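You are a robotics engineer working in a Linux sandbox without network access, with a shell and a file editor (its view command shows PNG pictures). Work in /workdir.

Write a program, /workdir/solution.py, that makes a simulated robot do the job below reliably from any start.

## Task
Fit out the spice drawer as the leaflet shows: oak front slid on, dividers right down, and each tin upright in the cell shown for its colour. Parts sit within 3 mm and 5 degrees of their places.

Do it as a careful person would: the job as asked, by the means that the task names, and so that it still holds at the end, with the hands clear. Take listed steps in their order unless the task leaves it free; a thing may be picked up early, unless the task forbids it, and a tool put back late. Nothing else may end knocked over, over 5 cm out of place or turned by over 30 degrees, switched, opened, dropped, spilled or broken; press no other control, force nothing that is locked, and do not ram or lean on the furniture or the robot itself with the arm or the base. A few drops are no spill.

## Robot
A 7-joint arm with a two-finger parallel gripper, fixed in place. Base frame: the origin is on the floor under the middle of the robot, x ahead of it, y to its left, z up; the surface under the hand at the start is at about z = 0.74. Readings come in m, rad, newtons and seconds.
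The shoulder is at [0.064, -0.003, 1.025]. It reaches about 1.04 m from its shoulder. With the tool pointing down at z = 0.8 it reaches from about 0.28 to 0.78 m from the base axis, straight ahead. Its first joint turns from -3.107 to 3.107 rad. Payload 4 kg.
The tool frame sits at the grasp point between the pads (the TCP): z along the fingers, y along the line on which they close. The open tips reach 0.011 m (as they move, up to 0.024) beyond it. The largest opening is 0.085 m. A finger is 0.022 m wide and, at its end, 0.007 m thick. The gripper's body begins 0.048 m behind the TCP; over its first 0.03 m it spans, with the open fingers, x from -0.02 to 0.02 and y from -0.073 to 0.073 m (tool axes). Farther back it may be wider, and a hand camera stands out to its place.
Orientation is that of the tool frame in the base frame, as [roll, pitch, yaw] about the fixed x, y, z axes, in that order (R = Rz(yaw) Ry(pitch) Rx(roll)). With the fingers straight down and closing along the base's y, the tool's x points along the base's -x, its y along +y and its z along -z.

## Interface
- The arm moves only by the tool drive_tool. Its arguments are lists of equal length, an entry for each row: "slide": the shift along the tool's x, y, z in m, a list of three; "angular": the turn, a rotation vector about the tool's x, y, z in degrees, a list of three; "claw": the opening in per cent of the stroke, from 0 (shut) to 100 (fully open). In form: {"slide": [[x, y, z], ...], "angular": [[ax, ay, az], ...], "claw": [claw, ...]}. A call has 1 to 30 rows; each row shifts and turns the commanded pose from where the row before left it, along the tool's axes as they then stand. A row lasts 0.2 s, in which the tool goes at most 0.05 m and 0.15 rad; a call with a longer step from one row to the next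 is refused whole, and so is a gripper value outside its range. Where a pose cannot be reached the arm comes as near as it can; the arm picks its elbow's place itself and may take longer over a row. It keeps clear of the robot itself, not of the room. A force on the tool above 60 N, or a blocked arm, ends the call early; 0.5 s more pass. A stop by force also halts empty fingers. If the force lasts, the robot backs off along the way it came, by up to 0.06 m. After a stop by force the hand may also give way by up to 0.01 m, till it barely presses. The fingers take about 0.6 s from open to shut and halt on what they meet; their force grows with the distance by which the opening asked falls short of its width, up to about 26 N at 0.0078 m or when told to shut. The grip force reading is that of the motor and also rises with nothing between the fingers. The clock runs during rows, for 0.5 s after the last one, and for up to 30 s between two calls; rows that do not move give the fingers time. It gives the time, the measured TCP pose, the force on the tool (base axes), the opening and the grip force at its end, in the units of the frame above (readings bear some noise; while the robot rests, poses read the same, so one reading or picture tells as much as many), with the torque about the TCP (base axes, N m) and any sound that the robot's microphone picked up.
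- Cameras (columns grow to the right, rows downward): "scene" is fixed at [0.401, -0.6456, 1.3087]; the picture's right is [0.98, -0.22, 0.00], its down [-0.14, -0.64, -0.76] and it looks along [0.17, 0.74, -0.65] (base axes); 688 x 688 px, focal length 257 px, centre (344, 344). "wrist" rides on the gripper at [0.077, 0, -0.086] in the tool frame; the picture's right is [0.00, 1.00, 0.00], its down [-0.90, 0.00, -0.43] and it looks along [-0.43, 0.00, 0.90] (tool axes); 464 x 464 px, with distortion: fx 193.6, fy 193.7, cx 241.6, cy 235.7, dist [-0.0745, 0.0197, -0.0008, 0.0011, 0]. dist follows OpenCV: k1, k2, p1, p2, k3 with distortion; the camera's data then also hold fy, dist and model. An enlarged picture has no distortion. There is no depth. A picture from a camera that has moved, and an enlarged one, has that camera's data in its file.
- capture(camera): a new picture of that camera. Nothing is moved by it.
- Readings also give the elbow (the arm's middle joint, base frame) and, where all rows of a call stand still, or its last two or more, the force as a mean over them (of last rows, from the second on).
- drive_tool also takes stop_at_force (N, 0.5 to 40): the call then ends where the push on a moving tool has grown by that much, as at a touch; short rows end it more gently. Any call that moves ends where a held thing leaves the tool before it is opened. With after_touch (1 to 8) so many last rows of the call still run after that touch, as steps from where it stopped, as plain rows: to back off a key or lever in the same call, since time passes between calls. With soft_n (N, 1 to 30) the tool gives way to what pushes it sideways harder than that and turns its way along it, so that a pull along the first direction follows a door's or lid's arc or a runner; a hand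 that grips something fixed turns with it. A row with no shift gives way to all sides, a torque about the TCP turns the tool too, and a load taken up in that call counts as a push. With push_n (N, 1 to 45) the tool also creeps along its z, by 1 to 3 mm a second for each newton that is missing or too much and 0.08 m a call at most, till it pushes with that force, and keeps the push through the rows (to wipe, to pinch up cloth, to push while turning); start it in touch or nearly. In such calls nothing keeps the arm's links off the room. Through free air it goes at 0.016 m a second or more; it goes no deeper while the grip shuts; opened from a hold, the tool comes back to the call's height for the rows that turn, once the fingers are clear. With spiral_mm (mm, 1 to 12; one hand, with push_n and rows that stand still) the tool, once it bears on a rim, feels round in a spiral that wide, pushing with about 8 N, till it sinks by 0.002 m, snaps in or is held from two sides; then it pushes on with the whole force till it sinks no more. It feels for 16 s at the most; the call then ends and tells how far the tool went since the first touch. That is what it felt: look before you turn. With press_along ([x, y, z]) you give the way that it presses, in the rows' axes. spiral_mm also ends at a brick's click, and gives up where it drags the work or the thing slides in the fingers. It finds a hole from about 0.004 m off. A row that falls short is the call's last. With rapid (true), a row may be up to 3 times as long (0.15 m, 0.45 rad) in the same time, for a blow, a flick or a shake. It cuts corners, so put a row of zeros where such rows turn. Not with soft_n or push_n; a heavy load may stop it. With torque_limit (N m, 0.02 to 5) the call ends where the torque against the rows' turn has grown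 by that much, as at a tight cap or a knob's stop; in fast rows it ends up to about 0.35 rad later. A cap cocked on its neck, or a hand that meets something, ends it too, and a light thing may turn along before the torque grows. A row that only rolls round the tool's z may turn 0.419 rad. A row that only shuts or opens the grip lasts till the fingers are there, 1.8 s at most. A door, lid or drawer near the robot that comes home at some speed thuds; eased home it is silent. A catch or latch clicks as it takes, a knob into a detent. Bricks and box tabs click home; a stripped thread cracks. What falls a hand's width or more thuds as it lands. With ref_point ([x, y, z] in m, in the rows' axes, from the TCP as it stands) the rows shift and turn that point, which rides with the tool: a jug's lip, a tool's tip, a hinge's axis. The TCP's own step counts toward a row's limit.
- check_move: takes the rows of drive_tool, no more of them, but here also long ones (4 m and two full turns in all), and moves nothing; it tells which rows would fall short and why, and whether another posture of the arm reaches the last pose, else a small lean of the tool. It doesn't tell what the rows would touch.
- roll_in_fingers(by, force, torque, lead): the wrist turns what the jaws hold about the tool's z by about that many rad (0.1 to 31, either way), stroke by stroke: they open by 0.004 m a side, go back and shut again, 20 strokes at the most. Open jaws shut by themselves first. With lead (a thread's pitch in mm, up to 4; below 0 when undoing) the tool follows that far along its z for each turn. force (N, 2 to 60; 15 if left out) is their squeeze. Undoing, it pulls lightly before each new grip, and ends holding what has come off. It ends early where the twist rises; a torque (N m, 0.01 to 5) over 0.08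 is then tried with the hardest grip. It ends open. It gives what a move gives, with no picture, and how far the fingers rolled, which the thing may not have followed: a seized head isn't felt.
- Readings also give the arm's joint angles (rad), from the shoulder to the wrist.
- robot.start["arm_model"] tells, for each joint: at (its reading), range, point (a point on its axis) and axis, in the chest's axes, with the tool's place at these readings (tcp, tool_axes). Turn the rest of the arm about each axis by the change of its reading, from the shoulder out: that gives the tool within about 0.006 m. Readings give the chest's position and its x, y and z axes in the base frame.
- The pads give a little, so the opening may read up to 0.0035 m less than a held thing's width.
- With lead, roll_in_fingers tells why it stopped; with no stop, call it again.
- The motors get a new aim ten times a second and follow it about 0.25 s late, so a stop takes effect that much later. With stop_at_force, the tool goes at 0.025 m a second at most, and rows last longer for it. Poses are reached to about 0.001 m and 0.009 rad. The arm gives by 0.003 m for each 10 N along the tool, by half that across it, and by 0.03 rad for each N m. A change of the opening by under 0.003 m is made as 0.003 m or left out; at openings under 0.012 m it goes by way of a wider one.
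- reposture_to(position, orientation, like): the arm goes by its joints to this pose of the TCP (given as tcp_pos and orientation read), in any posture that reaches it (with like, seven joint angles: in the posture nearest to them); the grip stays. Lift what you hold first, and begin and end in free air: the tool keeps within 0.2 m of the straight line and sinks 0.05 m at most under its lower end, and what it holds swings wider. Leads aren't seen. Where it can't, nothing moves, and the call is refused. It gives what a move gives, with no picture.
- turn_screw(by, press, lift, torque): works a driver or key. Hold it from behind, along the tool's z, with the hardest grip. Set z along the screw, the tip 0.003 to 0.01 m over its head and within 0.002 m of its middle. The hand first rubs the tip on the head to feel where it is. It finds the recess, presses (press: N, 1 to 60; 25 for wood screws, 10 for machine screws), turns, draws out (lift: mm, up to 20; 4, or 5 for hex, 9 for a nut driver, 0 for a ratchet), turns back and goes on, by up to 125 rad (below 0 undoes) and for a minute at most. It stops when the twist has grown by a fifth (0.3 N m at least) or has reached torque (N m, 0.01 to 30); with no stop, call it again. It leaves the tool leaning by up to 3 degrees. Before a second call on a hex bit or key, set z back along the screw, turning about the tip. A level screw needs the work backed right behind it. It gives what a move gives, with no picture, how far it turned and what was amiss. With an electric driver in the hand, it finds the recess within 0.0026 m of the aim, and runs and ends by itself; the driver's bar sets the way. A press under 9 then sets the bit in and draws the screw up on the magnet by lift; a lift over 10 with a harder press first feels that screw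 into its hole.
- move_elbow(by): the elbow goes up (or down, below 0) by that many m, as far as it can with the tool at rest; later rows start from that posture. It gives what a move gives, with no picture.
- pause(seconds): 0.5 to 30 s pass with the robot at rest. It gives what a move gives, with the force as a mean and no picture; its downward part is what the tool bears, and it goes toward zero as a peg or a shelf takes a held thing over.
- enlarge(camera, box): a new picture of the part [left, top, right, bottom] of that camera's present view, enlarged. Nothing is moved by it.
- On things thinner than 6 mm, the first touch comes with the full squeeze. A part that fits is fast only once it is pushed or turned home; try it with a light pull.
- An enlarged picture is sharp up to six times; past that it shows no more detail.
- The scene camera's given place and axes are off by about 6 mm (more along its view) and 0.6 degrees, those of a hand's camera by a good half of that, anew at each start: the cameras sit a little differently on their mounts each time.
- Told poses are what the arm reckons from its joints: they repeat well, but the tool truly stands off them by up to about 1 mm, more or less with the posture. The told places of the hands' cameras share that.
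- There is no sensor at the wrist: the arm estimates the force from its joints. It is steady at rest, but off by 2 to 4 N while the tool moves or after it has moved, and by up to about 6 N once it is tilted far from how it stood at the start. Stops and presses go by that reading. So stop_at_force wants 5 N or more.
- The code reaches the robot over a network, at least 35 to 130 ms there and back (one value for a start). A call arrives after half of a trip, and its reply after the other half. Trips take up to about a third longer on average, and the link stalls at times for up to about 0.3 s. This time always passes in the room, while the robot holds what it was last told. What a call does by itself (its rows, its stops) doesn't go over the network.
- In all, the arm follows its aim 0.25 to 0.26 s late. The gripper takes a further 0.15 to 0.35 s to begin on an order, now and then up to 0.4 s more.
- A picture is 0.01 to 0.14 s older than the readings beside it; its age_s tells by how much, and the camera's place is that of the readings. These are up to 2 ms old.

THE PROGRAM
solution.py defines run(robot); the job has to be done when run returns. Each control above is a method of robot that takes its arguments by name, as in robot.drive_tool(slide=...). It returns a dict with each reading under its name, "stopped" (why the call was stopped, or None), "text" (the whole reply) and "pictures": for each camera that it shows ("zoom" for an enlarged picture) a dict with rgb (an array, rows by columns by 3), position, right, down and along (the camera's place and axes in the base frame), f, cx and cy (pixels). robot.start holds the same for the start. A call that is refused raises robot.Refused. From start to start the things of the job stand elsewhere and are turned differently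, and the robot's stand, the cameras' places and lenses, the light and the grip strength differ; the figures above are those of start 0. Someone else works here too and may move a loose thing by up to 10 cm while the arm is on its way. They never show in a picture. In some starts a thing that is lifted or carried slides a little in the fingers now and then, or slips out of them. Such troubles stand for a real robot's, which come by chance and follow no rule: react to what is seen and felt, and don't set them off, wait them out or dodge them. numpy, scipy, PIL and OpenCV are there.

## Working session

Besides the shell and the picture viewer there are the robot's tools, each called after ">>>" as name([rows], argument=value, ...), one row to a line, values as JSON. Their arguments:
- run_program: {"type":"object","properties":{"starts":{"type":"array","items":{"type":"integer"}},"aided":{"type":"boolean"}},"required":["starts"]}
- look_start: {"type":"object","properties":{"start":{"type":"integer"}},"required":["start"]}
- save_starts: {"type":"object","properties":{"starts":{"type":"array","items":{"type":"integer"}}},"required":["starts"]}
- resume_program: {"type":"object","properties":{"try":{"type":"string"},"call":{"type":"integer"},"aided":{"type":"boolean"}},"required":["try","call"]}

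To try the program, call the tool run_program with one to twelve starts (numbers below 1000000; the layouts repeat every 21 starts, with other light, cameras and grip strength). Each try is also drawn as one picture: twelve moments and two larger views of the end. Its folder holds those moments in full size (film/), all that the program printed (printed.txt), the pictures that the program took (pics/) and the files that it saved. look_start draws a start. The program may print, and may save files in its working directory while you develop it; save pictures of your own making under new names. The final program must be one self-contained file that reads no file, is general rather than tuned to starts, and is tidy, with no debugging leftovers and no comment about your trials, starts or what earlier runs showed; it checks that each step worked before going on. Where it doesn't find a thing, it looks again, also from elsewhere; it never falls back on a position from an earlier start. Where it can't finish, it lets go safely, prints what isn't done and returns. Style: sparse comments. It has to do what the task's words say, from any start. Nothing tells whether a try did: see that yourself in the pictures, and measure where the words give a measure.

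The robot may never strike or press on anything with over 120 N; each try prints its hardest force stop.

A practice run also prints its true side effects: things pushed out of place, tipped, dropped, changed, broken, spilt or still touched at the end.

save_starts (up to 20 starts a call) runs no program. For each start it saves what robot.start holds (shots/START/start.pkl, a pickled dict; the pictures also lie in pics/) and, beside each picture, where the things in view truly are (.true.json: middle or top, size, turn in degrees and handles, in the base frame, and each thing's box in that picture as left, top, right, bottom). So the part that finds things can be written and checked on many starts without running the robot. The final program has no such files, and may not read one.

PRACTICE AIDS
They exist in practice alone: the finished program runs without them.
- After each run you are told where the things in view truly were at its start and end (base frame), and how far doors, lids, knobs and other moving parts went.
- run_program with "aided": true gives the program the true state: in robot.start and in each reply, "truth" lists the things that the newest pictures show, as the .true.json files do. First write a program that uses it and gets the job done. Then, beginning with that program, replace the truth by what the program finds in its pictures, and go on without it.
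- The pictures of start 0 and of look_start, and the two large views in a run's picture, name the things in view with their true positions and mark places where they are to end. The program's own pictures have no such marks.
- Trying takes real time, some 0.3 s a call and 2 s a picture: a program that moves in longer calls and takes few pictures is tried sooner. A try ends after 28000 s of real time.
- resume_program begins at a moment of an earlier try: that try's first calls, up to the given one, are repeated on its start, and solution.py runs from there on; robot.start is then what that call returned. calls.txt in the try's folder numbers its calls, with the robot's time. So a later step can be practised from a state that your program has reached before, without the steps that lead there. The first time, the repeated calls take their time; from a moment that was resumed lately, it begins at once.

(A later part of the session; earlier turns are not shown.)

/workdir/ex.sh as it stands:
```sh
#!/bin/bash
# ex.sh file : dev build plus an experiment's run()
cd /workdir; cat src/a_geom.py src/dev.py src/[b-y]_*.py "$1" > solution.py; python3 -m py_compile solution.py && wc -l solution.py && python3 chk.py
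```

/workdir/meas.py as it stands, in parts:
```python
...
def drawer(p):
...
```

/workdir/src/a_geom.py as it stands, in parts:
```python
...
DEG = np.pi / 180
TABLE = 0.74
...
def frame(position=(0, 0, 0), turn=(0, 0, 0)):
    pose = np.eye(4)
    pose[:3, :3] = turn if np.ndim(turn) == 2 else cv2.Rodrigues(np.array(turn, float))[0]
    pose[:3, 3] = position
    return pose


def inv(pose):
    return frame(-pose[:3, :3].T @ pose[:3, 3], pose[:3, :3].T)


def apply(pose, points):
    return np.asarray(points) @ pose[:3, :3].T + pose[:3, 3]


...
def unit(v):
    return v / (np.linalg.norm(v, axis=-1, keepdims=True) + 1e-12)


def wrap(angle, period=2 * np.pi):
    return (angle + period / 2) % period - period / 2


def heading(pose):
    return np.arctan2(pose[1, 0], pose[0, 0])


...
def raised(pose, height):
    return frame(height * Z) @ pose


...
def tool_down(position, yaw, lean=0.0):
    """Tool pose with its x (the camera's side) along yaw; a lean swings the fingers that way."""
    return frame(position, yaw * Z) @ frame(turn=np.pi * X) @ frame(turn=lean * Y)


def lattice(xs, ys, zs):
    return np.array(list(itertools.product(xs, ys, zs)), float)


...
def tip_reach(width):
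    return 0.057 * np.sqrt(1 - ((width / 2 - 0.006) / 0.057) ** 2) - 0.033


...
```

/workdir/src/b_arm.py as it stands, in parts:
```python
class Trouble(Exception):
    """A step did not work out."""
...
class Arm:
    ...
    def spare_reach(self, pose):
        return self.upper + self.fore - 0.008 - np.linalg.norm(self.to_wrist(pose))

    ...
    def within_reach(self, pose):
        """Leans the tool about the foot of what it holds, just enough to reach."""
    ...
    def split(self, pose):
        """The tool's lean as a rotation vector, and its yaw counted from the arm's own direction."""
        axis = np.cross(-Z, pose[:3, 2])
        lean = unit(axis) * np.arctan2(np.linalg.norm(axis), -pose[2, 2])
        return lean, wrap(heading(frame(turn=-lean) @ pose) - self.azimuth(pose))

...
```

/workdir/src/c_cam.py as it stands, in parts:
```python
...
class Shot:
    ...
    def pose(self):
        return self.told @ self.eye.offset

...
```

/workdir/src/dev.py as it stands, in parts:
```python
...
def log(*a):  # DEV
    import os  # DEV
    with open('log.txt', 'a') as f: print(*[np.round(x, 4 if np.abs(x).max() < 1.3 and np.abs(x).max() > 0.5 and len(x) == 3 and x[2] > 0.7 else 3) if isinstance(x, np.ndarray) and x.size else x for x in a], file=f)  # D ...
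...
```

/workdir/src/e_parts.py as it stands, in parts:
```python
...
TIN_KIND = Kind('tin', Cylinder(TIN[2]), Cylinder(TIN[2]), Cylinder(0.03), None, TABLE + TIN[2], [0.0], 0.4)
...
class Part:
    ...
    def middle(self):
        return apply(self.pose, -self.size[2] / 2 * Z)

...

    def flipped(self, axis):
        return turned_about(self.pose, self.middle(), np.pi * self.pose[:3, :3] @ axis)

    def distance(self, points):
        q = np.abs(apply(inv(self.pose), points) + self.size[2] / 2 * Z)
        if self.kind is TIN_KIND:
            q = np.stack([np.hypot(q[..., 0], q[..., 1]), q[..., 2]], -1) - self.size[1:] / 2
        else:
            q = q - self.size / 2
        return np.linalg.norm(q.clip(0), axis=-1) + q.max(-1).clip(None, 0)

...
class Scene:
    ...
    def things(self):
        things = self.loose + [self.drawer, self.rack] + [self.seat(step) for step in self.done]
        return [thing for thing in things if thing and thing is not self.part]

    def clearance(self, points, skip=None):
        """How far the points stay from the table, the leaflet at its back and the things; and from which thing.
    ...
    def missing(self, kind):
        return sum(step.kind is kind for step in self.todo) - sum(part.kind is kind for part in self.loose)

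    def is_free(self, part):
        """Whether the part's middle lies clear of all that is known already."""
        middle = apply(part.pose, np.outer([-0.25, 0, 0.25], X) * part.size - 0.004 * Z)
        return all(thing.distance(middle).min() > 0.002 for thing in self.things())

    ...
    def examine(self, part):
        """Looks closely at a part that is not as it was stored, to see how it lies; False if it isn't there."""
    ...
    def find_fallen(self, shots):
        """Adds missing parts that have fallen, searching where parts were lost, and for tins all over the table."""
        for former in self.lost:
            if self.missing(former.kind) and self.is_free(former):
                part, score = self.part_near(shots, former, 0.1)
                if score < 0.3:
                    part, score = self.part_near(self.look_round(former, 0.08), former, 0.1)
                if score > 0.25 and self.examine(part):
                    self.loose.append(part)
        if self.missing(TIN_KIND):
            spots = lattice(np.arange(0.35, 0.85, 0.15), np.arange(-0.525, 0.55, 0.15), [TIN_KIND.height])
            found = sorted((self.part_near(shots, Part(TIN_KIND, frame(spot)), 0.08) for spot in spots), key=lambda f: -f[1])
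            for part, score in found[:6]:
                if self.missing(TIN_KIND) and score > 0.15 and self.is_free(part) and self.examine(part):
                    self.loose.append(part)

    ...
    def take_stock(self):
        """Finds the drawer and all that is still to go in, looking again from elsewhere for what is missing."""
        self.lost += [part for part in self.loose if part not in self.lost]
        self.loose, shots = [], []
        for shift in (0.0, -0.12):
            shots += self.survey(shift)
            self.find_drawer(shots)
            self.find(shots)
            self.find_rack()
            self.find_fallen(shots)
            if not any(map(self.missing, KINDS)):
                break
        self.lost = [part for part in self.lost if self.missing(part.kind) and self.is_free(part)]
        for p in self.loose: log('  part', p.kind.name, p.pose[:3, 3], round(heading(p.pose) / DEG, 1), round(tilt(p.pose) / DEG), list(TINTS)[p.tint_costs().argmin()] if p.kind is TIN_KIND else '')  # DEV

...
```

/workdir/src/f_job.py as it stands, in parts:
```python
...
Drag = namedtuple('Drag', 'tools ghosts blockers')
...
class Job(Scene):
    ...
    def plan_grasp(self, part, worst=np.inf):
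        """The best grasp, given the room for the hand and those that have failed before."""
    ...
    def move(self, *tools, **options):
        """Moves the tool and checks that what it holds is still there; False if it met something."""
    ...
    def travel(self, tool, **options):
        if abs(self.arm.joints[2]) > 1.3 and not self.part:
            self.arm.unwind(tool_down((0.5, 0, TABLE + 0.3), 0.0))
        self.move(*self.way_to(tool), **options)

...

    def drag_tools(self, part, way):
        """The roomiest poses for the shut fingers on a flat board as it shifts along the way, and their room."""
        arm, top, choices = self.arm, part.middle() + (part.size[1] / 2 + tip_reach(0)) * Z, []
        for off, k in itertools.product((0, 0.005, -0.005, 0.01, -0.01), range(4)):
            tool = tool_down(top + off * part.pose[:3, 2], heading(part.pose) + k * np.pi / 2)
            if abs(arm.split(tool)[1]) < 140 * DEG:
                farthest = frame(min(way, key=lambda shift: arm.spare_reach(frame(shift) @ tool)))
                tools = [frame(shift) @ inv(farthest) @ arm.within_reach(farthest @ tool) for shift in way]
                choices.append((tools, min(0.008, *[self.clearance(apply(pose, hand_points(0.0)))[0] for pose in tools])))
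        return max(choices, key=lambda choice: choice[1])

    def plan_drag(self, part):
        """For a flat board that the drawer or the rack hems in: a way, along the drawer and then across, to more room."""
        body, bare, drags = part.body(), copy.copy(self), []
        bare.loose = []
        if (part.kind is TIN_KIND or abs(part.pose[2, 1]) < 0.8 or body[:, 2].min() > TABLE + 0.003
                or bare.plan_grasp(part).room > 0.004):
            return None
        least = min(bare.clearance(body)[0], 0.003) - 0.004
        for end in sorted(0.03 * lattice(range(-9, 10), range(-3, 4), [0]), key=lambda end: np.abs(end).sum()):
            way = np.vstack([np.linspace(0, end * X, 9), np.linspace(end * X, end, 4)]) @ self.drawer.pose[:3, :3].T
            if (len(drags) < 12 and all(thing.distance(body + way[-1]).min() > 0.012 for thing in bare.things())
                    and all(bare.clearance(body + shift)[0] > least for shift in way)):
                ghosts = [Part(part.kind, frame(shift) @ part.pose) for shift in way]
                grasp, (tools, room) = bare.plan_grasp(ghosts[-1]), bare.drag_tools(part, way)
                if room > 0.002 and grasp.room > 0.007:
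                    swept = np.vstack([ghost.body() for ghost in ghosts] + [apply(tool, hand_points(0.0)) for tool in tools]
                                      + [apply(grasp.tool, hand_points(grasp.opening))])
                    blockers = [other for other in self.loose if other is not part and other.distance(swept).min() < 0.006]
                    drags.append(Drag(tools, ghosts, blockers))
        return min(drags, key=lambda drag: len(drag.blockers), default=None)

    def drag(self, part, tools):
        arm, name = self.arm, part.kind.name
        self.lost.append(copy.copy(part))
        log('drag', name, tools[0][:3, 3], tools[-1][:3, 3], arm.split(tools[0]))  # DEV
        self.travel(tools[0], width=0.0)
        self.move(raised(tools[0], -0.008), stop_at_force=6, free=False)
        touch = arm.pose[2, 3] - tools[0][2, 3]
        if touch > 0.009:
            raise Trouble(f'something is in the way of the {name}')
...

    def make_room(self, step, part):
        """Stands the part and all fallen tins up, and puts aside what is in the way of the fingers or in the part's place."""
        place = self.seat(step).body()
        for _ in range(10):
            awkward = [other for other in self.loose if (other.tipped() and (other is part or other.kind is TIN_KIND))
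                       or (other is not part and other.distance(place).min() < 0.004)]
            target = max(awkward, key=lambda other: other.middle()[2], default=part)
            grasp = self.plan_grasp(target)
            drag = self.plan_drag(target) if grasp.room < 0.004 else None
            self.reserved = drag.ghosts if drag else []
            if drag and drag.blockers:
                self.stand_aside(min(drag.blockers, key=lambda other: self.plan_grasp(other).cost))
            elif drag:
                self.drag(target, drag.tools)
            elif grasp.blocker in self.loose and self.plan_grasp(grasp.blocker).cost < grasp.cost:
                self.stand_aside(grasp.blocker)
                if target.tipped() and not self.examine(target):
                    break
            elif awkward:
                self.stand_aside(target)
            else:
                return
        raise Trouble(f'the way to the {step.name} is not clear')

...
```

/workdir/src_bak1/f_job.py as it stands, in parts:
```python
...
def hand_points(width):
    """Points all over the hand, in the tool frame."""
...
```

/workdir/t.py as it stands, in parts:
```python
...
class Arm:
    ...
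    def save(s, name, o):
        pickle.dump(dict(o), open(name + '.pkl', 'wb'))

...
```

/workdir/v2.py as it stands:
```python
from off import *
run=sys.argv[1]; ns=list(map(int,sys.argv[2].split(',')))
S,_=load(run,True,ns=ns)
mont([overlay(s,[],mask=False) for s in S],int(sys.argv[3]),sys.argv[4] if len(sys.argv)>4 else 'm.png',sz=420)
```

```bash
cd /workdir && python3 - <<'E'
p='src/f_job.py'; s=open(p).read()
old=s[s.index("    def drag_tools(self, part, way):"):s.index("    def make_room(self, step, part):")]
new='''    def drag_tools(self, part, way):
        """The roomiest poses for the shut fingers along the way, and their room: on a flat board, behind one that leans."""
        arm, choices = self.arm, []
        spot = part.size[1] / 2 * Z if part.flat() else -unit(way[-1]) * (part.size[0] / 2 + 0.018) - 0.003 * Z
        for off, k in itertools.product((0, 0.005, -0.005, 0.01, -0.01), range(4)):
            tool = tool_down(part.middle() + spot + off * part.pose[:3, 2] + tip_reach(0) * Z, heading(part.pose) + k * np.pi / 2)
            if abs(arm.split(tool)[1]) < 140 * DEG:
                farthest = frame(min(way, key=lambda shift: arm.spare_reach(frame(shift) @ tool)))
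                tools = [frame(shift) @ inv(farthest) @ arm.within_reach(farthest @ tool) for shift in way]
                choices.append((tools, min(0.008, *[self.clearance(apply(pose, hand_points(0.0)))[0] for pose in tools])))
        return max(choices, key=lambda choice: choice[1])

    def plan_drag(self, part):
        """For a board on the table that the drawer or the rack hems in: a way, lengthwise and then across, to more room."""
        body, bare, drags = part.body(), copy.copy(self), []
        bare.loose = []
        if (part.kind is TIN_KIND or abs(part.pose[2, 0]) > 0.2 or body[:, 2].min() > TABLE + 0.004
                or bare.plan_grasp(part).room > 0.004):
            return None
        axes = frame(turn=(heading(part.pose) - wrap(heading(part.pose) - heading(self.drawer.pose), np.pi / 2)) * Z)
        least = min(bare.clearance(body)[0], 0.003) - 0.004
        for end in sorted(0.03 * lattice(range(-9, 10), range(-3, 4) if part.flat() else [0], [0]), key=lambda end: np.abs(end).sum()):
            way = apply(axes, np.vstack([np.linspace(0, end * X, 9), np.linspace(end * X, end, 4)]))
            if (len(drags) < 12 and all(thing.distance(body + way[-1]).min() > 0.012 for thing in bare.things())
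                    and all(bare.clearance(body + shift)[0] > least for shift in way)):
                ghosts = [Part(part.kind, frame(shift) @ part.pose) for shift in way]
                grasp, (tools, room) = bare.plan_grasp(ghosts[-1]), bare.drag_tools(part, way)
                if room > 0.002 and grasp.room > 0.007:
                    swept = np.vstack([ghost.body() for ghost in ghosts] + [apply(tool, hand_points(0.0)) for tool in tools]
                                      + [apply(grasp.tool, hand_points(grasp.opening))])
                    blockers = [other for other in self.loose if other is not part and other.distance(swept).min() < 0.006]
                    drags.append(Drag(tools, ghosts, blockers))
        return min(drags, key=lambda drag: len(drag.blockers), default=None)

    def drag(self, part, tools):
        arm, name = self.arm, part.kind.name
        self.lost.append(copy.copy(part))
        log('drag', name, tools[0][:3, 3], tools[-1][:3, 3], arm.split(tools[0]), part.flat())  # DEV
        self.travel(tools[0], width=0.0)
        self.move(raised(tools[0], -0.008 * part.flat()), stop_at_force=6, free=False)
        touch = arm.pose[2, 3] - tools[0][2, 3]
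        if touch > (0.009 if part.flat() else 0.002):
            raise Trouble(f'something is in the way of the {name}')
        if part.flat():
            self.move(*[raised(tool, touch - 0.003) for tool in tools], step=0.01, free=False)
        else:
            self.move(*tools, stop_at_force=10)
        part.pose = frame((arm.pose - tools[0])[:3, 3] * (X + Y)) @ part.pose
        if not self.examine(part):
            raise Trouble(f'the {name} has not slid along')

'''
s=s.replace(old,new)
open(p,'w').write(s)
p='src/e_parts.py'; s=open(p).read()
s=s.replace('''    def flipped(self, axis):''','''    def flat(self):
        return abs(self.pose[2, 1]) > 0.85

    def flipped(self, axis):''')
s=s.replace('''    def is_free(self, part):
        """Whether the part's middle lies clear of all that is known already."""''','''    def is_free(self, part, fixtures=True):
        """Whether the part's middle lies clear of the known parts and, with fixtures, of the drawer and the rack."""''')
s=s.replace("return all(thing.distance(middle).min() > 0.002 for thing in self.things())","return all(thing.distance(middle).min() > 0.002 for thing in self.things() if thing.kind or fixtures)")
s=s.replace("if self.missing(former.kind) and self.is_free(former):","if self.missing(former.kind) and self.is_free(former, False):")
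s=s.replace("if self.missing(part.kind) and self.is_free(part)]","if self.missing(part.kind) and self.is_free(part, False)]")
open(p,'w').write(s)
E
./ex.sh dev/e15.py
```

```text
1731 solution.py
unused: []
```

>>> run_program(starts=[69,71,72,74])

```text
start 69: the program ran to its end; ended at 911 s after 321 calls; force stops 0; side effects: none; picture: runs/045_start69/film.png
truly, at the start (base frame, m): oak drawer front middle [0.795, -0.246, 0.786], turned -3.0 degrees; long divider middle [0.764, 0.026, 0.767], turned -79.0 degrees; short divider middle [0.704, -0.063, 0.767], turned -79.0 degrees; short divider middle [0.675, 0.086, 0.767], turned -79.0 degrees; short divider middle [0.742, -0.055, 0.767], turned -79.0 degrees; short divider middle [0.712, 0.094, 0.767], turned -79.0 degrees; cinnamon tin middle [0.614, 0.319, 0.782], turned -120.0 degrees; paprika tin middle [0.561, 0.218, 0.782], turned -96.0 degrees; turmeric tin middle [0.421, -0.277, 0.782], turned -130.0 degrees; thyme tin middle [0.722, 0.225, 0.782], turned -70.0 degrees; cloves tin middle [0.422, 0.247, 0.782], turned -65.0 degrees; ginger tin middle [0.615, -0.23, 0.782], turned -133.0 degrees; poppy seeds tin middle [0.713, 0.325, 0.782], turned -132.0 degrees; mace tin middle [0.637, 0.222, 0.782], turned -105.0 degrees; nutmeg tin middle [0.556, -0.365, 0.782], turned -49.0 degrees; juniper tin middle [0.397, -0.164, 0.782], turned 106.0 degrees
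truly, at the end (base frame, m): oak drawer front middle [0.568, -0.176, 0.787], turned -91.0 degrees; long divider middle [0.57, -0.009, 0.769], turned 89.0 degrees; short divider middle [0.571, 0.021, 0.769], turned 179.0 degrees; short divider middle [0.57, -0.039, 0.769], turned 179.0 degrees; short divider middle [0.661, -0.058, 0.743], turned -89.0 degrees; short divider middle [0.572, 0.081, 0.769], turned 179.0 degrees; cinnamon tin middle [0.614, 0.319, 0.782], turned -120.0 degrees; paprika tin middle [0.561, 0.218, 0.782], turned -96.0 degrees; turmeric tin middle [0.421, -0.277, 0.782], turned -130.0 degrees; thyme tin middle [0.722, 0.225, 0.782], turned -70.0 degrees; cloves tin middle [0.422, 0.247, 0.782], turned -65.0 degrees; ginger tin middle [0.615, -0.23, 0.782], turned -133.0 degrees; poppy seeds tin middle [0.713, 0.325, 0.782], turned -132.0 degrees; mace tin middle [0.637, 0.222, 0.782], turned -105.0 degrees; nutmeg tin middle [0.556, -0.365, 0.782], turned -49.0 degrees; juniper tin middle [0.397, -0.164, 0.782], turned 106.0 degrees
short divider 1: dropped on purpose
short divider 4: something is in the way of the short divider
short divider 4: something is in the way of the short divider
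short divider 4: something is in the way of the short divider
short divider 4: something is in the way of the short divider
short divider 4: something is in the way of the short divider
short divider 4: something is in the way of the short divider
Not done: short divider 4, cinnamon tin, paprika tin, turmeric tin, thyme tin, cloves tin, ginger tin, poppy seed tin, mace tin, nutmeg tin, juniper tin

start 71: the program ran to its end; ended at 1104 s after 401 calls; force stops 0; side effects: none; picture: runs/045_start71/film.png
truly, at the start (base frame, m): oak drawer front middle [0.705, -0.363, 0.786], turned -11.0 degrees; long divider middle [0.751, -0.07, 0.767], turned -91.0 degrees; short divider middle [0.674, -0.145, 0.767], turned -91.0 degrees; short divider middle [0.676, 0.007, 0.767], turned -91.0 degrees; short divider middle [0.712, -0.145, 0.767], turned -91.0 degrees; short divider middle [0.714, 0.007, 0.767], turned -91.0 degrees; cinnamon tin middle [0.507, 0.109, 0.782], turned -135.0 degrees; paprika tin middle [0.442, 0.016, 0.782], turned -68.0 degrees; turmeric tin middle [0.433, -0.444, 0.782], turned -73.0 degrees; thyme tin middle [0.743, 0.126, 0.782], turned -99.0 degrees; cloves tin middle [0.486, 0.195, 0.782], turned -24.0 degrees; ginger tin middle [0.615, -0.37, 0.782], turned -104.0 degrees; poppy seeds tin middle [0.706, 0.223, 0.782], turned -118.0 degrees; mace tin middle [0.624, 0.106, 0.782], turned -77.0 degrees; nutmeg tin middle [0.537, -0.418, 0.782], turned -70.0 degrees; juniper tin middle [0.461, -0.316, 0.782], turned -88.0 degrees
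truly, at the end (base frame, m): oak drawer front middle [0.563, -0.303, 0.787], turned -89.0 degrees; long divider middle [0.561, -0.136, 0.769], turned 91.0 degrees; short divider middle [0.56, -0.046, 0.769], turned -179.0 degrees; short divider middle [0.561, -0.166, 0.769], turned -179.0 degrees; short divider middle [0.561, -0.106, 0.769], turned -179.0 degrees; short divider middle [0.717, -0.429, 0.762], turned -90.0 degrees; cinnamon tin middle [0.542, -0.53, 0.782], turned 164.0 degrees; paprika tin middle [0.442, 0.016, 0.782], turned -68.0 degrees; turmeric tin middle [0.433, -0.444, 0.782], turned -73.0 degrees; thyme tin middle [0.743, 0.126, 0.782], turned -99.0 degrees; cloves tin middle [0.486, 0.195, 0.782], turned -24.0 degrees; ginger tin middle [0.615, -0.37, 0.782], turned -104.0 degrees; poppy seeds tin middle [0.706, 0.223, 0.782], turned -118.0 degrees; mace tin middle [0.633, 0.112, 0.782], turned -72.0 degrees; nutmeg tin middle [0.537, -0.418, 0.782], turned -70.0 degrees; juniper tin middle [0.461, -0.316, 0.782], turned -88.0 degrees
short divider 1: dropped on purpose
short divider 4: the short divider 4 is not to be found
short divider 4: something is in the way of the short divider
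short divider 4: something is in the way of the short divider
short divider 4: the drawer is no longer where it was
Not done: short divider 4, cinnamon tin, paprika tin, turmeric tin, thyme tin, cloves tin, ginger tin, poppy seed tin, mace tin, nutmeg tin, juniper tin

start 72: the program ran to its end; ended at 1614 s after 562 calls; force stops 0; side effects: none; picture: runs/045_start72/film.png
truly, at the start (base frame, m): oak drawer front middle [0.729, -0.351, 0.786], turned -20.0 degrees; long divider middle [0.75, -0.035, 0.767], turned -91.0 degrees; short divider middle [0.673, -0.109, 0.767], turned -91.0 degrees; short divider middle [0.676, 0.043, 0.767], turned -91.0 degrees; short divider middle [0.711, -0.11, 0.767], turned -91.0 degrees; short divider middle [0.714, 0.042, 0.767], turned -91.0 degrees; cinnamon tin middle [0.622, 0.288, 0.782], turned -140.0 degrees; paprika tin middle [0.52, 0.169, 0.782], turned -78.0 degrees; turmeric tin middle [0.42, -0.336, 0.782], turned -106.0 degrees; thyme tin middle [0.714, 0.177, 0.782], turned -92.0 degrees; cloves tin middle [0.461, 0.287, 0.782], turned -58.0 degrees; ginger tin middle [0.635, -0.313, 0.782], turned -176.0 degrees; poppy seeds tin middle [0.723, 0.288, 0.782], turned -113.0 degrees; mace tin middle [0.62, 0.18, 0.782], turned -116.0 degrees; nutmeg tin middle [0.604, -0.428, 0.782], turned 25.0 degrees; juniper tin middle [0.547, -0.33, 0.782], turned -53.0 degrees
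truly, at the end (base frame, m): oak drawer front middle [0.555, -0.223, 0.787], turned -90.0 degrees; long divider middle [0.554, -0.056, 0.769], turned 90.0 degrees; short divider middle [0.554, 0.034, 0.769], turned -180.0 degrees; short divider middle [0.554, -0.026, 0.769], turned -180.0 degrees; short divider middle [0.639, -0.09, 0.757], turned -90.0 degrees; short divider middle [0.554, -0.086, 0.769], turned 0.0 degrees; cinnamon tin middle [0.622, 0.288, 0.782], turned -140.0 degrees; paprika tin middle [0.52, 0.169, 0.782], turned -78.0 degrees; turmeric tin middle [0.42, -0.336, 0.782], turned -106.0 degrees; thyme tin middle [0.714, 0.177, 0.782], turned -92.0 degrees; cloves tin middle [0.461, 0.287, 0.782], turned -58.0 degrees; ginger tin middle [0.635, -0.313, 0.782], turned -176.0 degrees; poppy seeds tin middle [0.723, 0.288, 0.782], turned -113.0 degrees; mace tin middle [0.62, 0.18, 0.782], turned -116.0 degrees; nutmeg tin middle [0.604, -0.428, 0.782], turned 25.0 degrees; juniper tin middle [0.547, -0.33, 0.782], turned -53.0 degrees
short divider 1: the short divider slipped out of the fingers
short divider 1: dropped on purpose
short divider 3: the fingers missed the short divider
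short divider 4: the short divider 4 is not to be found
short divider 4: the short divider 4 is not to be found
Not done: short divider 4, cinnamon tin, paprika tin, turmeric tin, thyme tin, cloves tin, ginger tin, poppy seed tin, mace tin, nutmeg tin, juniper tin

start 74: the program ran to its end; ended at 1387 s after 554 calls; force stops 0; side effects: none; picture: runs/045_start74/film.png
truly, at the start (base frame, m): oak drawer front middle [0.736, -0.18, 0.786], turned -29.0 degrees; long divider middle [0.755, 0.119, 0.767], turned -93.0 degrees; short divider middle [0.675, 0.047, 0.767], turned -93.0 degrees; short divider middle [0.683, 0.199, 0.767], turned -93.0 degrees; short divider middle [0.713, 0.045, 0.767], turned -93.0 degrees; short divider middle [0.721, 0.197, 0.767], turned -93.0 degrees; cinnamon tin middle [0.628, 0.447, 0.782], turned -123.0 degrees; paprika tin middle [0.434, 0.32, 0.782], turned -112.0 degrees; turmeric tin middle [0.466, -0.254, 0.782], turned -113.0 degrees; thyme tin middle [0.718, 0.318, 0.782], turned -45.0 degrees; cloves tin middle [0.512, 0.412, 0.782], turned -22.0 degrees; ginger tin middle [0.634, -0.135, 0.782], turned -137.0 degrees; poppy seeds tin middle [0.715, 0.453, 0.782], turned -136.0 degrees; mace tin middle [0.612, 0.287, 0.782], turned -91.0 degrees; nutmeg tin middle [0.588, -0.226, 0.782], turned -47.0 degrees; juniper tin middle [0.435, -0.033, 0.782], turned -20.0 degrees
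truly, at the end (base frame, m): oak drawer front middle [0.567, -0.079, 0.787], turned -86.0 degrees; long divider middle [0.554, 0.087, 0.769], turned -86.0 degrees; short divider middle [0.548, 0.177, 0.769], turned -176.0 degrees; short divider middle [0.561, -0.003, 0.769], turned -176.0 degrees; short divider middle [0.557, 0.057, 0.769], turned -176.0 degrees; short divider middle [0.552, 0.117, 0.769], turned -176.0 degrees; cinnamon tin middle [0.628, 0.447, 0.782], turned -123.0 degrees; paprika tin middle [0.434, 0.32, 0.782], turned -112.0 degrees; turmeric tin middle [0.466, -0.254, 0.782], turned -113.0 degrees; thyme tin middle [0.718, 0.318, 0.782], turned -45.0 degrees; cloves tin middle [0.679, -0.319, 0.782], turned -120.0 degrees; ginger tin middle [0.634, -0.135, 0.782], turned -137.0 degrees; poppy seeds tin middle [0.715, 0.453, 0.782], turned -136.0 degrees; mace tin middle [0.435, -0.146, 0.782], turned -100.0 degrees; nutmeg tin middle [0.588, -0.226, 0.782], turned -47.0 degrees; juniper tin middle [0.435, -0.033, 0.782], turned -20.0 degrees
short divider 1: dropped on purpose
short divider 4: the tin slipped out of the fingers
short divider 4: the arm did not get where it was sent
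short divider 4: the short divider slipped out of the fingers
```

```bash
cd /workdir && for s in 69 71 72 74; do echo "#### $s"; grep -n -E "^(drag|grasp short|TROUBLE|near short|aside|closer short|  final|drawer now)" runs/045_start$s/log.txt | cut -c1-130 | awk '/TROUBLE.*purpose/{f=1} f' | grep -v "grasp short divider 0.0" | awk '/drawer now/{l=$0;next} /no longer/{print l} /final/{printf "%s\n",$NF;next} {printf "\n%s ",$0}' | grep -v '^$' | head -$([ $s = 69 ] && echo 8 || echo 36); done
```

```text
#### 69
158:TROUBLE 180.4 dropped on purpose 
188:near short divider [ 0.6621 -0.0569  0.7523] 94 60 support 0.46 square 0.00 0.73 0.48
199:near short divider [ 0.6621 -0.0565  0.7526] 94 59 support 0.63 square 0.00 0.82 0.68
291:grasp short divider 0.15 [0.6759 0.0848 0.7942] yaw 101 lean [ 7.849  1.545 -0.   ] 0.006 0.022 pad [-1.937  0.     5.219] 
329:grasp short divider 14.63 [ 0.6754 -0.0923  0.7704] yaw -59 lean [-48.572  20.468   0.   ] 0.044 0.049999999999999996 pad [-36 
332:TROUBLE 397.3 something is in the way of the short divider 
362:near short divider [ 0.6627 -0.0573  0.7484] 91 75 support 0.52 square 0.39 0.79 0.40
373:near short divider [ 0.6628 -0.0569  0.7484] 91 74 support 0.59 square 0.33 0.78 0.60
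#### 71
157:TROUBLE 186.2 dropped on purpose 
209:closer short divider [0.5579 0.0354 0.7887] 0.0 0.3 
210:near short divider [0.7334 0.0004 0.7545] 89 86 support 0.35 square 0.31 0.03 0.06
222:near short divider [0.7052 0.002  0.7809] 86 23 support 0.38 square 0.00 0.03 0.06
260:closer short divider [ 0.6287 -0.0122  0.789 ] 0.0 0.23 
261:near short divider [ 0.7334 -0.0001  0.7548] 89 93 support 0.31 square 0.21 0.03 0.06
272:near short divider [0.7049 0.0021 0.7807] 86 23 support 0.39 square 0.00 0.03 0.06
401:TROUBLE 548.6 the short divider 4 is not to be found 
440:closer short divider [0.5592 0.0346 0.7887] 0.0 0.31 
441:near short divider [ 0.6382 -0.0075  0.7652] 92 31 support 0.35 square 0.00 0.32 0.35
453:near short divider [ 0.6391 -0.0074  0.7581] 92 36 support 0.35 square 0.00 0.25 0.39
466:grasp short divider 18.66 [0.6233 0.0455 0.7809] yaw 69 lean [-38.277 -29.488   0.   ] 0.006 0.018000000000000002 pad [53.475  
469:TROUBLE 656.6 something is in the way of the short divider 
508:closer short divider [0.5569 0.0345 0.7889] 0.0 0.26 
509:near short divider [0.6953 0.0002 0.755 ] 89 87 support 0.34 square 0.26 0.03 0.06
521:near short divider [ 0.6389 -0.0075  0.7585] 92 36 support 0.38 square 0.00 0.26 0.39
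532:near short divider [ 0.6394 -0.0074  0.7581] 92 37 support 0.36 square 0.00 0.26 0.41
545:grasp short divider 19.63 [0.6233 0.0455 0.7806] yaw 68 lean [-38.414 -30.136   0.   ] 0.006 0.018000000000000002 pad [53.475  
548:TROUBLE 795.3 something is in the way of the short divider 
587:closer short divider [ 0.6288 -0.0111  0.7889] 0.0 0.21 
588:near short divider [0.6951 0.0002 0.7555] 89 87 support 0.34 square 0.28 0.03 0.06
599:near short divider [ 0.64   -0.0078  0.7582] 90 41 support 0.37 square 0.00 0.31 0.37
610:near short divider [ 0.6391 -0.0076  0.758 ] 92 36 support 0.33 square 0.00 0.26 0.38
637:aside [ 0.54  -0.53   0.825] 0.0 lean (array([-0.,  0.,  0.]), np.float64(0.049573760143935885)) 0.72
664:near short divider [ 0.6395 -0.0077  0.7584] 92 37 support 0.35 square 0.00 0.25 0.38
666:grasp short divider 18.44 [0.6223 0.0453 0.7789] yaw -113 lean [-38.852 -32.8     0.   ] 0.006 0.018000000000000002 pad [53.47 
674:aside [ 0.715 -0.425  0.784] 0.0 lean (array([-0.6545,  0.    ,  0.    ]), np.float64(-1.0552127190768554)) 
690:near short divider [ 0.7152 -0.4282  0.7625] 90 0 support 0.57 square 0.58 0.33 0.68
692:grasp short divider 0.48 [ 0.7154 -0.4231  0.7903] yaw 90 lean [-24.      0.047   0.   ] 0.006 0.022 pad [5.662 0.    6.327] 
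699:grasp short divider 0.42 [ 0.7159 -0.4234  0.7903] yaw 90 lean [-24.      0.097   0.   ] 0.006 0.022 pad [5.662 0.    6.327] 714:drawer now [-0.    -0.791  0.   ] [-0.    -0.    -0.117] 0.1
715:TROUBLE 1083.3 the drawer is no longer where it was 
#### 72
371:TROUBLE 483.5 dropped on purpose 
454:closer short divider [0.6703 0.044  0.7892] 0.0 0.62 
465:closer short divider [ 0.6724 -0.1083  0.7889] 0.0 0.61 
466:near short divider [ 0.7336 -0.104   0.7453] 89 71 support 0.27 square 0.00 0.03 0.06
477:near short divider [ 0.6515 -0.0902  0.7538] 89 120 support 0.31 square 0.00 0.08 0.15
479:near short divider [0.7068 0.042  0.7605] 88 92 support 0.54 square 0.54 0.72 0.56
490:near short divider [0.7068 0.043  0.7611] -92 89 support 0.54 square 0.55 0.79 0.59
519:near short divider [ 0.6909 -0.1077  0.7593] 89 96 support 0.29 square 0.21 0.06 0.12
530:near short divider [ 0.6917 -0.1031  0.7548] 88 85 support 0.30 square 0.20 0.05 0.11
583:grasp short divider 0.89 [0.6703 0.044  0.7931] yaw 89 lean [-0. -0.  0.] 0.006 0.022 pad [0.    0.    3.921] 
590:grasp short divider 0.89 [0.6703 0.0432 0.7931] yaw 89 lean [ 0. -0.  0.] 0.006 0.022 pad [0.    0.    3.921] 
621:grasp short divider 6.99 [0.7071 0.0508 0.7824] yaw 88 lean [37.481 -1.185  0.   ] 0.044 0.055999999999999994 pad [ -7.872  21 
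626:TROUBLE 874.5 the fingers missed the short divider 
677:closer short divider [ 0.6541 -0.1056  0.7889] 0.0 0.17 
678:near short divider [0.7156 0.0487 0.7604] -87 91 support 0.54 square 0.54 0.8 0.55
689:near short divider [0.7155 0.049  0.761 ] 92 91 support 0.57 square 0.55 0.82 0.54
691:near short divider [ 0.6888 -0.1027  0.7549] 90 87 support 0.30 square 0.23 0.08 0.12
703:near short divider [ 0.6888 -0.1022  0.7552] 90 88 support 0.27 square 0.19 0.07 0.13
732:near short divider [0.6642 0.0319 0.776 ] 90 17 support 0.22 square 0.13 0.05 0.09
743:near short divider [0.645  0.0334 0.7537] 90 64 support 0.28 square 0.00 0.03 0.06
745:near short divider [ 0.6887 -0.1041  0.7551] 90 87 support 0.30 square 0.21 0.09 0.18
757:near short divider [ 0.6887 -0.1021  0.7552] 90 88 support 0.27 square 0.16 0.07 0.14
770:grasp short divider 7.01 [0.7164 0.0269 0.7824] yaw 92 lean [37.469  1.533 -0.   ] 0.044 0.055999999999999994 pad [-22.128 -21 
777:aside [ 0.3979 -0.3038  0.8004] 90.0 lean (array([-0.7969, -0.    ,  0.    ]), np.float64(2.2416876163893296)) 
794:near short divider [ 0.4199 -0.3042  0.7998] -89 90 support 0.43 square 0.00 0.22 0.44
796:grasp short divider 1.5 [ 0.4102 -0.3146  0.8622] yaw -9 lean [  7.564 -45.083   0.   ] 0.006 0.026000000000000002 pad [ 63.19 
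803:aside [ 0.47  -0.46   0.784] 0.0 lean (array([ 0.5554, -0.5554,  0.    ]), np.float64(-1.4108657990310354)) 
819:near short divider [ 0.47   -0.4596  0.7617] -135 0 support 0.48 square 0.47 0.45 0.50
859:TROUBLE 1325.7 the short divider 4 is not to be found 
899:near short divider [0.7272 0.0365 0.7556] 90 87 support 0.23 square 0.23 0.03 0.06
911:near short divider [0.6458 0.0325 0.7526] 90 69 support 0.29 square 0.00 0.03 0.06
913:near short divider [ 0.6889 -0.1024  0.7554] 90 87 support 0.29 square 0.22 0.08 0.08
925:near short divider [ 0.6904 -0.1027  0.7518] 92 81 support 0.28 square 0.00 0.08 0.17
954:near short divider [0.6897 0.0427 0.755 ] 89 86 support 0.22 square 0.18 0.03 0.06
965:near short divider [0.6454 0.0334 0.751 ] 90 73 support 0.29 square 0.22 0.03 0.06
967:near short divider [ 0.6888 -0.1026  0.7557] 90 87 support 0.28 square 0.20 0.08 0.16
#### 74
210:TROUBLE 243.3 dropped on purpose 
262:closer short divider [0.7202 0.1976 0.789 ] 0.0 0.73 
273:closer short divider [0.7124 0.0457 0.789 ] 0.0 0.67 
274:near short divider [0.6442 0.1877 0.7427] 89 89 support 0.43 square 0.42 0.71 0.44
285:near short divider [0.6438 0.1883 0.7428] 89 94 support 0.37 square 0.34 0.7 0.38
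429:TROUBLE 536.8 the tin slipped out of the fingers 0.58
0.68
0.42
0.46
507:near short divider [0.6442 0.1878 0.743 ] 89 89 support 0.48 square 0.48 0.71 0.49
518:near short divider [0.6439 0.1884 0.7426] -91 91 support 0.36 square 0.33 0.68 0.40
539:aside [ 0.645 -0.32   0.825] 0.0 lean (array([ 0.2372, -0.8851,  0.    ]), np.float64(0.7714969457939498)) 0.51
564:aside [ 0.54  -0.32   0.825] 0.0 lean (array([ 0.7935, -0.4581,  0.    ]), np.float64(-1.490069530797182)) 
566:TROUBLE 753.5 the arm did not get where it was sent 
567:aside [ 0.54  -0.32   0.825] 0.0 lean (array([ 0.7935, -0.4581,  0.    ]), np.float64(-1.490069530797182)) 0.47
0.44
0.58
0.70
657:near short divider [0.6437 0.1866 0.743 ] -91 89 support 0.44 square 0.47 0.68 0.48
668:near short divider [0.6435 0.1877 0.7419] -91 91 support 0.35 square 0.31 0.6 0.38
688:aside [ 0.435 -0.145  0.825] 0.0 lean (array([ 0.4628,  0.4628, -0.    ]), np.float64(-0.40893356088016297)) 0.74
713:aside [ 0.5811 -0.344   0.764 ] 90.0 lean (array([-0.0339,  0.1264,  0.    ]), np.float64(0.8961536270786716)) 0.58
738:aside [ 0.68  -0.32   0.825] 0.0 lean (array([ 0.2372, -0.8851,  0.    ]), np.float64(0.7473866734641215)) 0.52
756:drag short divider [0.6436 0.1875 0.7697] [0.5728 0.3327 0.7697] (array([-0.,  0.,  0.]), np.float64(-0.3310985119496639)) Tru 
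769:near short divider [0.5765 0.3301 0.742 ] 79 90 support 0.48 square 0.45 0.59 0.53
771:grasp short divider 11.23 [0.5791 0.3447 0.7622] yaw 79 lean [-0.  0.  0.] 0.044 0.055999999999999994 pad [ 15.    -19.208 -22 
778:aside [ 0.505 -0.333  0.743] 90.0 lean (array([-0., -0.,  0.]), np.float64(0.6572549697118979)) 
782:TROUBLE 1130.0 the short divider slipped out of the fingers 
844:near short divider [ 0.5041 -0.3497  0.7428] 180 89 support 0.51 square 0.49 0.75 0.50
856:near short divider [ 0.5034 -0.3494  0.7423] 180 90 support 0.57 square 0.53 0.77 0.55
869:grasp short divider 7.68 [ 0.4513 -0.3502  0.7654] yaw -3 lean [  2.329 -37.53    0.   ] 0.044 0.055999999999999994 pad [ 52.1 
876:aside [ 0.6565 -0.287   0.8004] 90.0 lean (array([-0.7969, -0.    ,  0.    ]), np.float64(1.9855936108714358)) 
893:near short divider [ 0.6775 -0.2878  0.7998] -87 90 support 0.48 square 0.14 0.44 0.51
895:grasp short divider 1.41 [ 0.6682 -0.2973  0.8624] yaw -8 lean [  7.147 -44.691   0.   ] 0.006 0.026000000000000002 pad [ 63.1 
902:aside [ 0.54  -0.355  0.784] 0.0 lean (array([ 0.3927, -0.6802,  0.    ]), np.float64(-1.880549985858721)) 
918:near short divider [ 0.5383 -0.3544  0.7617] 31 0 support 0.51 square 0.51 0.31 0.54
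```

```bash
cd /workdir && sed -n '209,222p;705,715p' runs/045_start71/log.txt | grep -E "shot|near|hold|drawer" | cut -c1-120; sed -n '900,927p' runs/045_start72/log.txt | grep -E "shot|near" | cut -c1-100; sed -n '860,899p' runs/045_start72/log.txt | grep -E "shot|near" | cut -c1-100|tr '\n' ' '
```

```text
near short divider [0.7334 0.0004 0.7545] 89 86 support 0.35 square 0.31 0.03
   shot 41 round short divider
   shot 42 round short divider
   shot 43 round short divider
near short divider [0.7052 0.002  0.7809] 86 23 support 0.38 square 0.00 0.03
   shot 134 held short divider
hold [ 0.646  0.38  -0.002] [0.001 0.    0.112] 0.66
   shot 135 held short divider
hold [ 0.53   0.036 -0.013] [-0.001  0.     0.014] 0.6
drawer now [-0.    -0.791  0.   ] [-0.    -0.    -0.117] 0.1
TROUBLE 1083.3 the drawer is no longer where it was
   shot 186 round short divider
   shot 187 round short divider
   shot 188 round short divider
near short divider [0.6458 0.0325 0.7526] 90 69 support 0.29 square 0.00 0.03
near short divider [ 0.6889 -0.1024  0.7554] 90 87 support 0.29 square 0.22 0.08
   shot 189 round short divider
   shot 190 round short divider
   shot 191 round short divider
near short divider [ 0.6904 -0.1027  0.7518] 92 81 support 0.28 square 0.00 0.08
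   shot 175 survey    shot 176 survey    shot 177 survey    shot 178 survey    shot 179 survey    shot 180 survey    shot 181 survey    shot 182 survey    shot 183 round tin    shot 184 round tin    shot 185 round tin near short divider [0.7272 0.0365 0.7556] 90 87 support 0.23 square 0.23 0.03 
```

```bash
cd /workdir && python3 v2.py runs/045_start71 41,42,43,135 4 m.png && python3 v2.py runs/045_start72 189,190,191,181 4 m2.png && python3 -c "
from PIL import Image; import numpy as np
Image.fromarray(np.vstack([np.array(Image.open(f)) for f in ('m.png','m2.png')])).save('m.png')"
```

```text
(no output)
```

View /workdir/m.png

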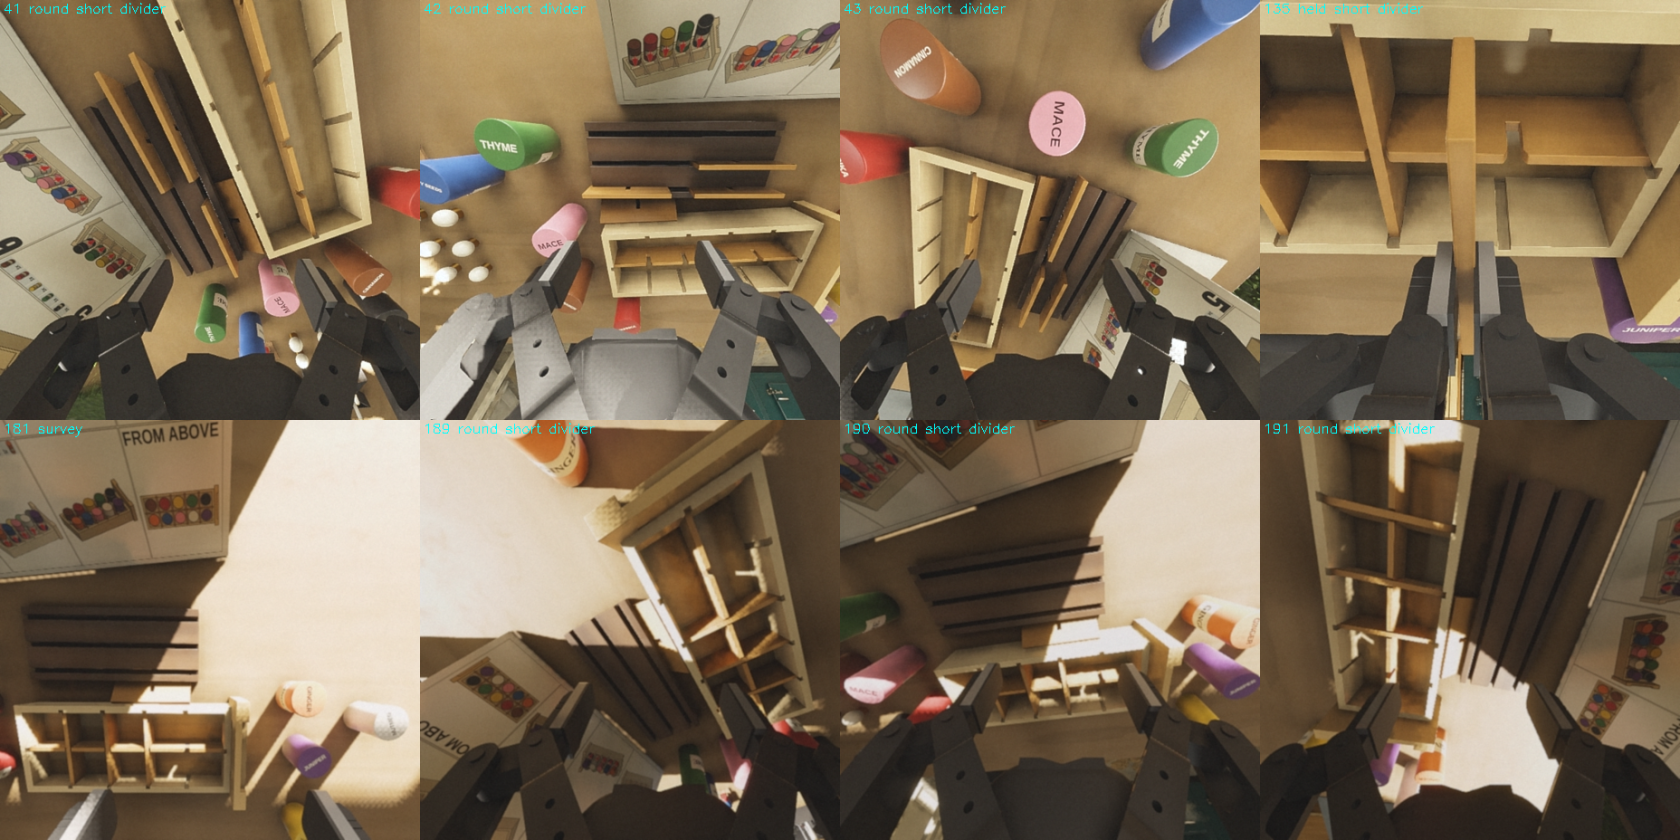

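```bash
cd /workdir && head -30 t23.py t24.py t25.py | cut -c1-200; grep -h "stand" -A8 shots/0/pics/000_scene.true.json | head -30
```

```text
==> t23.py <==
from off import *
sc=Scene.__new__(Scene); sc.part=None
steps=leaflet_steps(); sc.done,sc.todo=steps[:6],steps[6:]
sc.drawer=Part(None,frame((0.5655,0.089,0.798),-np.pi/2*Z),DRAWER_SHAPE)
sc.rack=Part(None,frame((0.716,0.121,0.758),87*DEG*Z),RACK_SHAPE)
sc.loose=[Part(TIN_KIND,frame((x,y,0.825))) for x,y in [(0.4655,-0.2547),(0.6112,0.2859),(0.5876,-0.2262),(0.7141,0.4515),(0.4353,-0.0326),(0.4335,0.3183),(0.5103,0.4109),(0.7165,0.3173),(0.6017,-0.11
S,_=load('runs/028_start74',True,ns=list(range(144,152)))
t0=time.time()
spots = lattice(np.arange(0.35, 0.85, 0.15), np.arange(-0.525, 0.55, 0.15), [TIN_KIND.height])
found = sorted((sc.part_near(S, Part(TIN_KIND, frame(spot)), 0.08) for spot in spots), key=lambda f: -f[1])
print(time.time()-t0)
for p,s in found[:10]: print(p.middle(),round(tilt(p.pose)/DEG),round(s,2),round(lettering(S,p.pose),3),round(seam(S,p.pose),3))

==> t24.py <==
from off import *
import sys
K={k.name:k for k in KINDS}
def sup2(shots, shape, pose, give):
    total, count = np.zeros(3), np.zeros(3)
    for shot in shots:
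        own = fit([shot], shape, pose, (give,)*3+(0,)*3, (0.002, 0.001)) if give else pose
        points, along, uv, normals, scale = project_edges(shot, shape, own)
        if len(points) >= 6:
            near = max(0.8, 0.0005 * np.median(scale))
            shift, trust = nearest_edges(shot, uv, normals, 2 * near)
            group = np.abs(along).argmax(1)
            total += np.bincount(group, trust * np.exp(-0.5 * (shift / near) ** 2), 3)
            count += np.bincount(group, minlength=3)
    say = np.sqrt(count)
    return float(np.exp(say @ np.log(total / (count + 3) + 0.03) / say.sum())) if count.any() else 0.0
cases=[]
for lg in sorted(glob.glob('runs/*/log.txt')):
    run=os.path.dirname(lg); shots=[]; seen=set()
    if int(run[5:8])<20: continue
    for l in open(lg):
        if l.startswith('   shot'): shots=(shots+[int(l.split()[1])]) if 'round' in l else []
        elif l.startswith('closer'):
            m=re.match(r'closer (.*?) \[(.*?)\] (\S+) (\S+)',l); p=np.array(m[2].split(),float); key=(m[1],round(p[0],2),round(p[1],2))
            if key not in seen: cases.append((run,shots[-3:],m[1],p,float(m[3]),float(m[4])))
            seen.add(key); shots=[]
print(len(cases))
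def work(c):
    run,ns,name,p,far,cl=c; kind=K[name]
    S,_=load(run,True,ns=ns)

==> t25.py <==
from off import *
K={k.name:k for k in KINDS}
cases=[]
for lg in sorted(glob.glob('runs/*/log.txt')):
    run=os.path.dirname(lg); shots=[]; seen=set(); parts=[]
    if int(run[5:8])<20: continue
    for l in open(lg):
        if l.startswith('   shot'): shots=(shots+[int(l.split()[1])]) if 'round' in l else []
        elif l.startswith('closer') and 'divider' in l:
            m=re.match(r'closer (.*?) \[(.*?)\] (\S+) (\S+)',l); p=np.array(m[2].split(),float); key=(m[1],round(p[0],3),round(p[1],2))
            if key not in seen: cases.append((run,shots[-3:],m[1],p,float(m[3]),float(m[4])))
            seen.add(key); shots=[]
print(len(cases))
def work(c):
    run,ns,name,p,far,cl=c; kind=K[name]
    S,_=load(run,True,ns=ns)
    T=[t for t in truth(startno(run)) if t['name'].startswith(name)]
    d=min(np.linalg.norm(np.array(t['centre'][:2])-p[:2]) for t in T) if T else 9
    g0=search(S,kind.stored,(p[0]-.001,p[0]+.0011,p[1]-.001,p[1]+.0011),kind.height,kind.yaws,1)
    if not g0: return c,d,None
    p0=frame([p[0],p[1],kind.height],heading(g0[0])*Z)
    out=[]
    for G in ([p0],[p0]+search(S,kind.stored,around(p0,0.012),kind.height,[heading(p0)],2,0.001,0.003)):
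        pose,sc=best_fit(S,kind.stored,G,ON_TABLE)
        out.append(max(sc,support(S,kind.stored,as_each_shows(S,kind.stored,pose))))
    d2=min(np.linalg.norm(np.array(t['centre'][:2])-pose[:2,3]) for t in T) if T else 9
    return c,d,out,d2
from multiprocessing import Pool
with Pool(2) as P: R=P.map(work,cases)
for name in ('long divider','short divider'):
```

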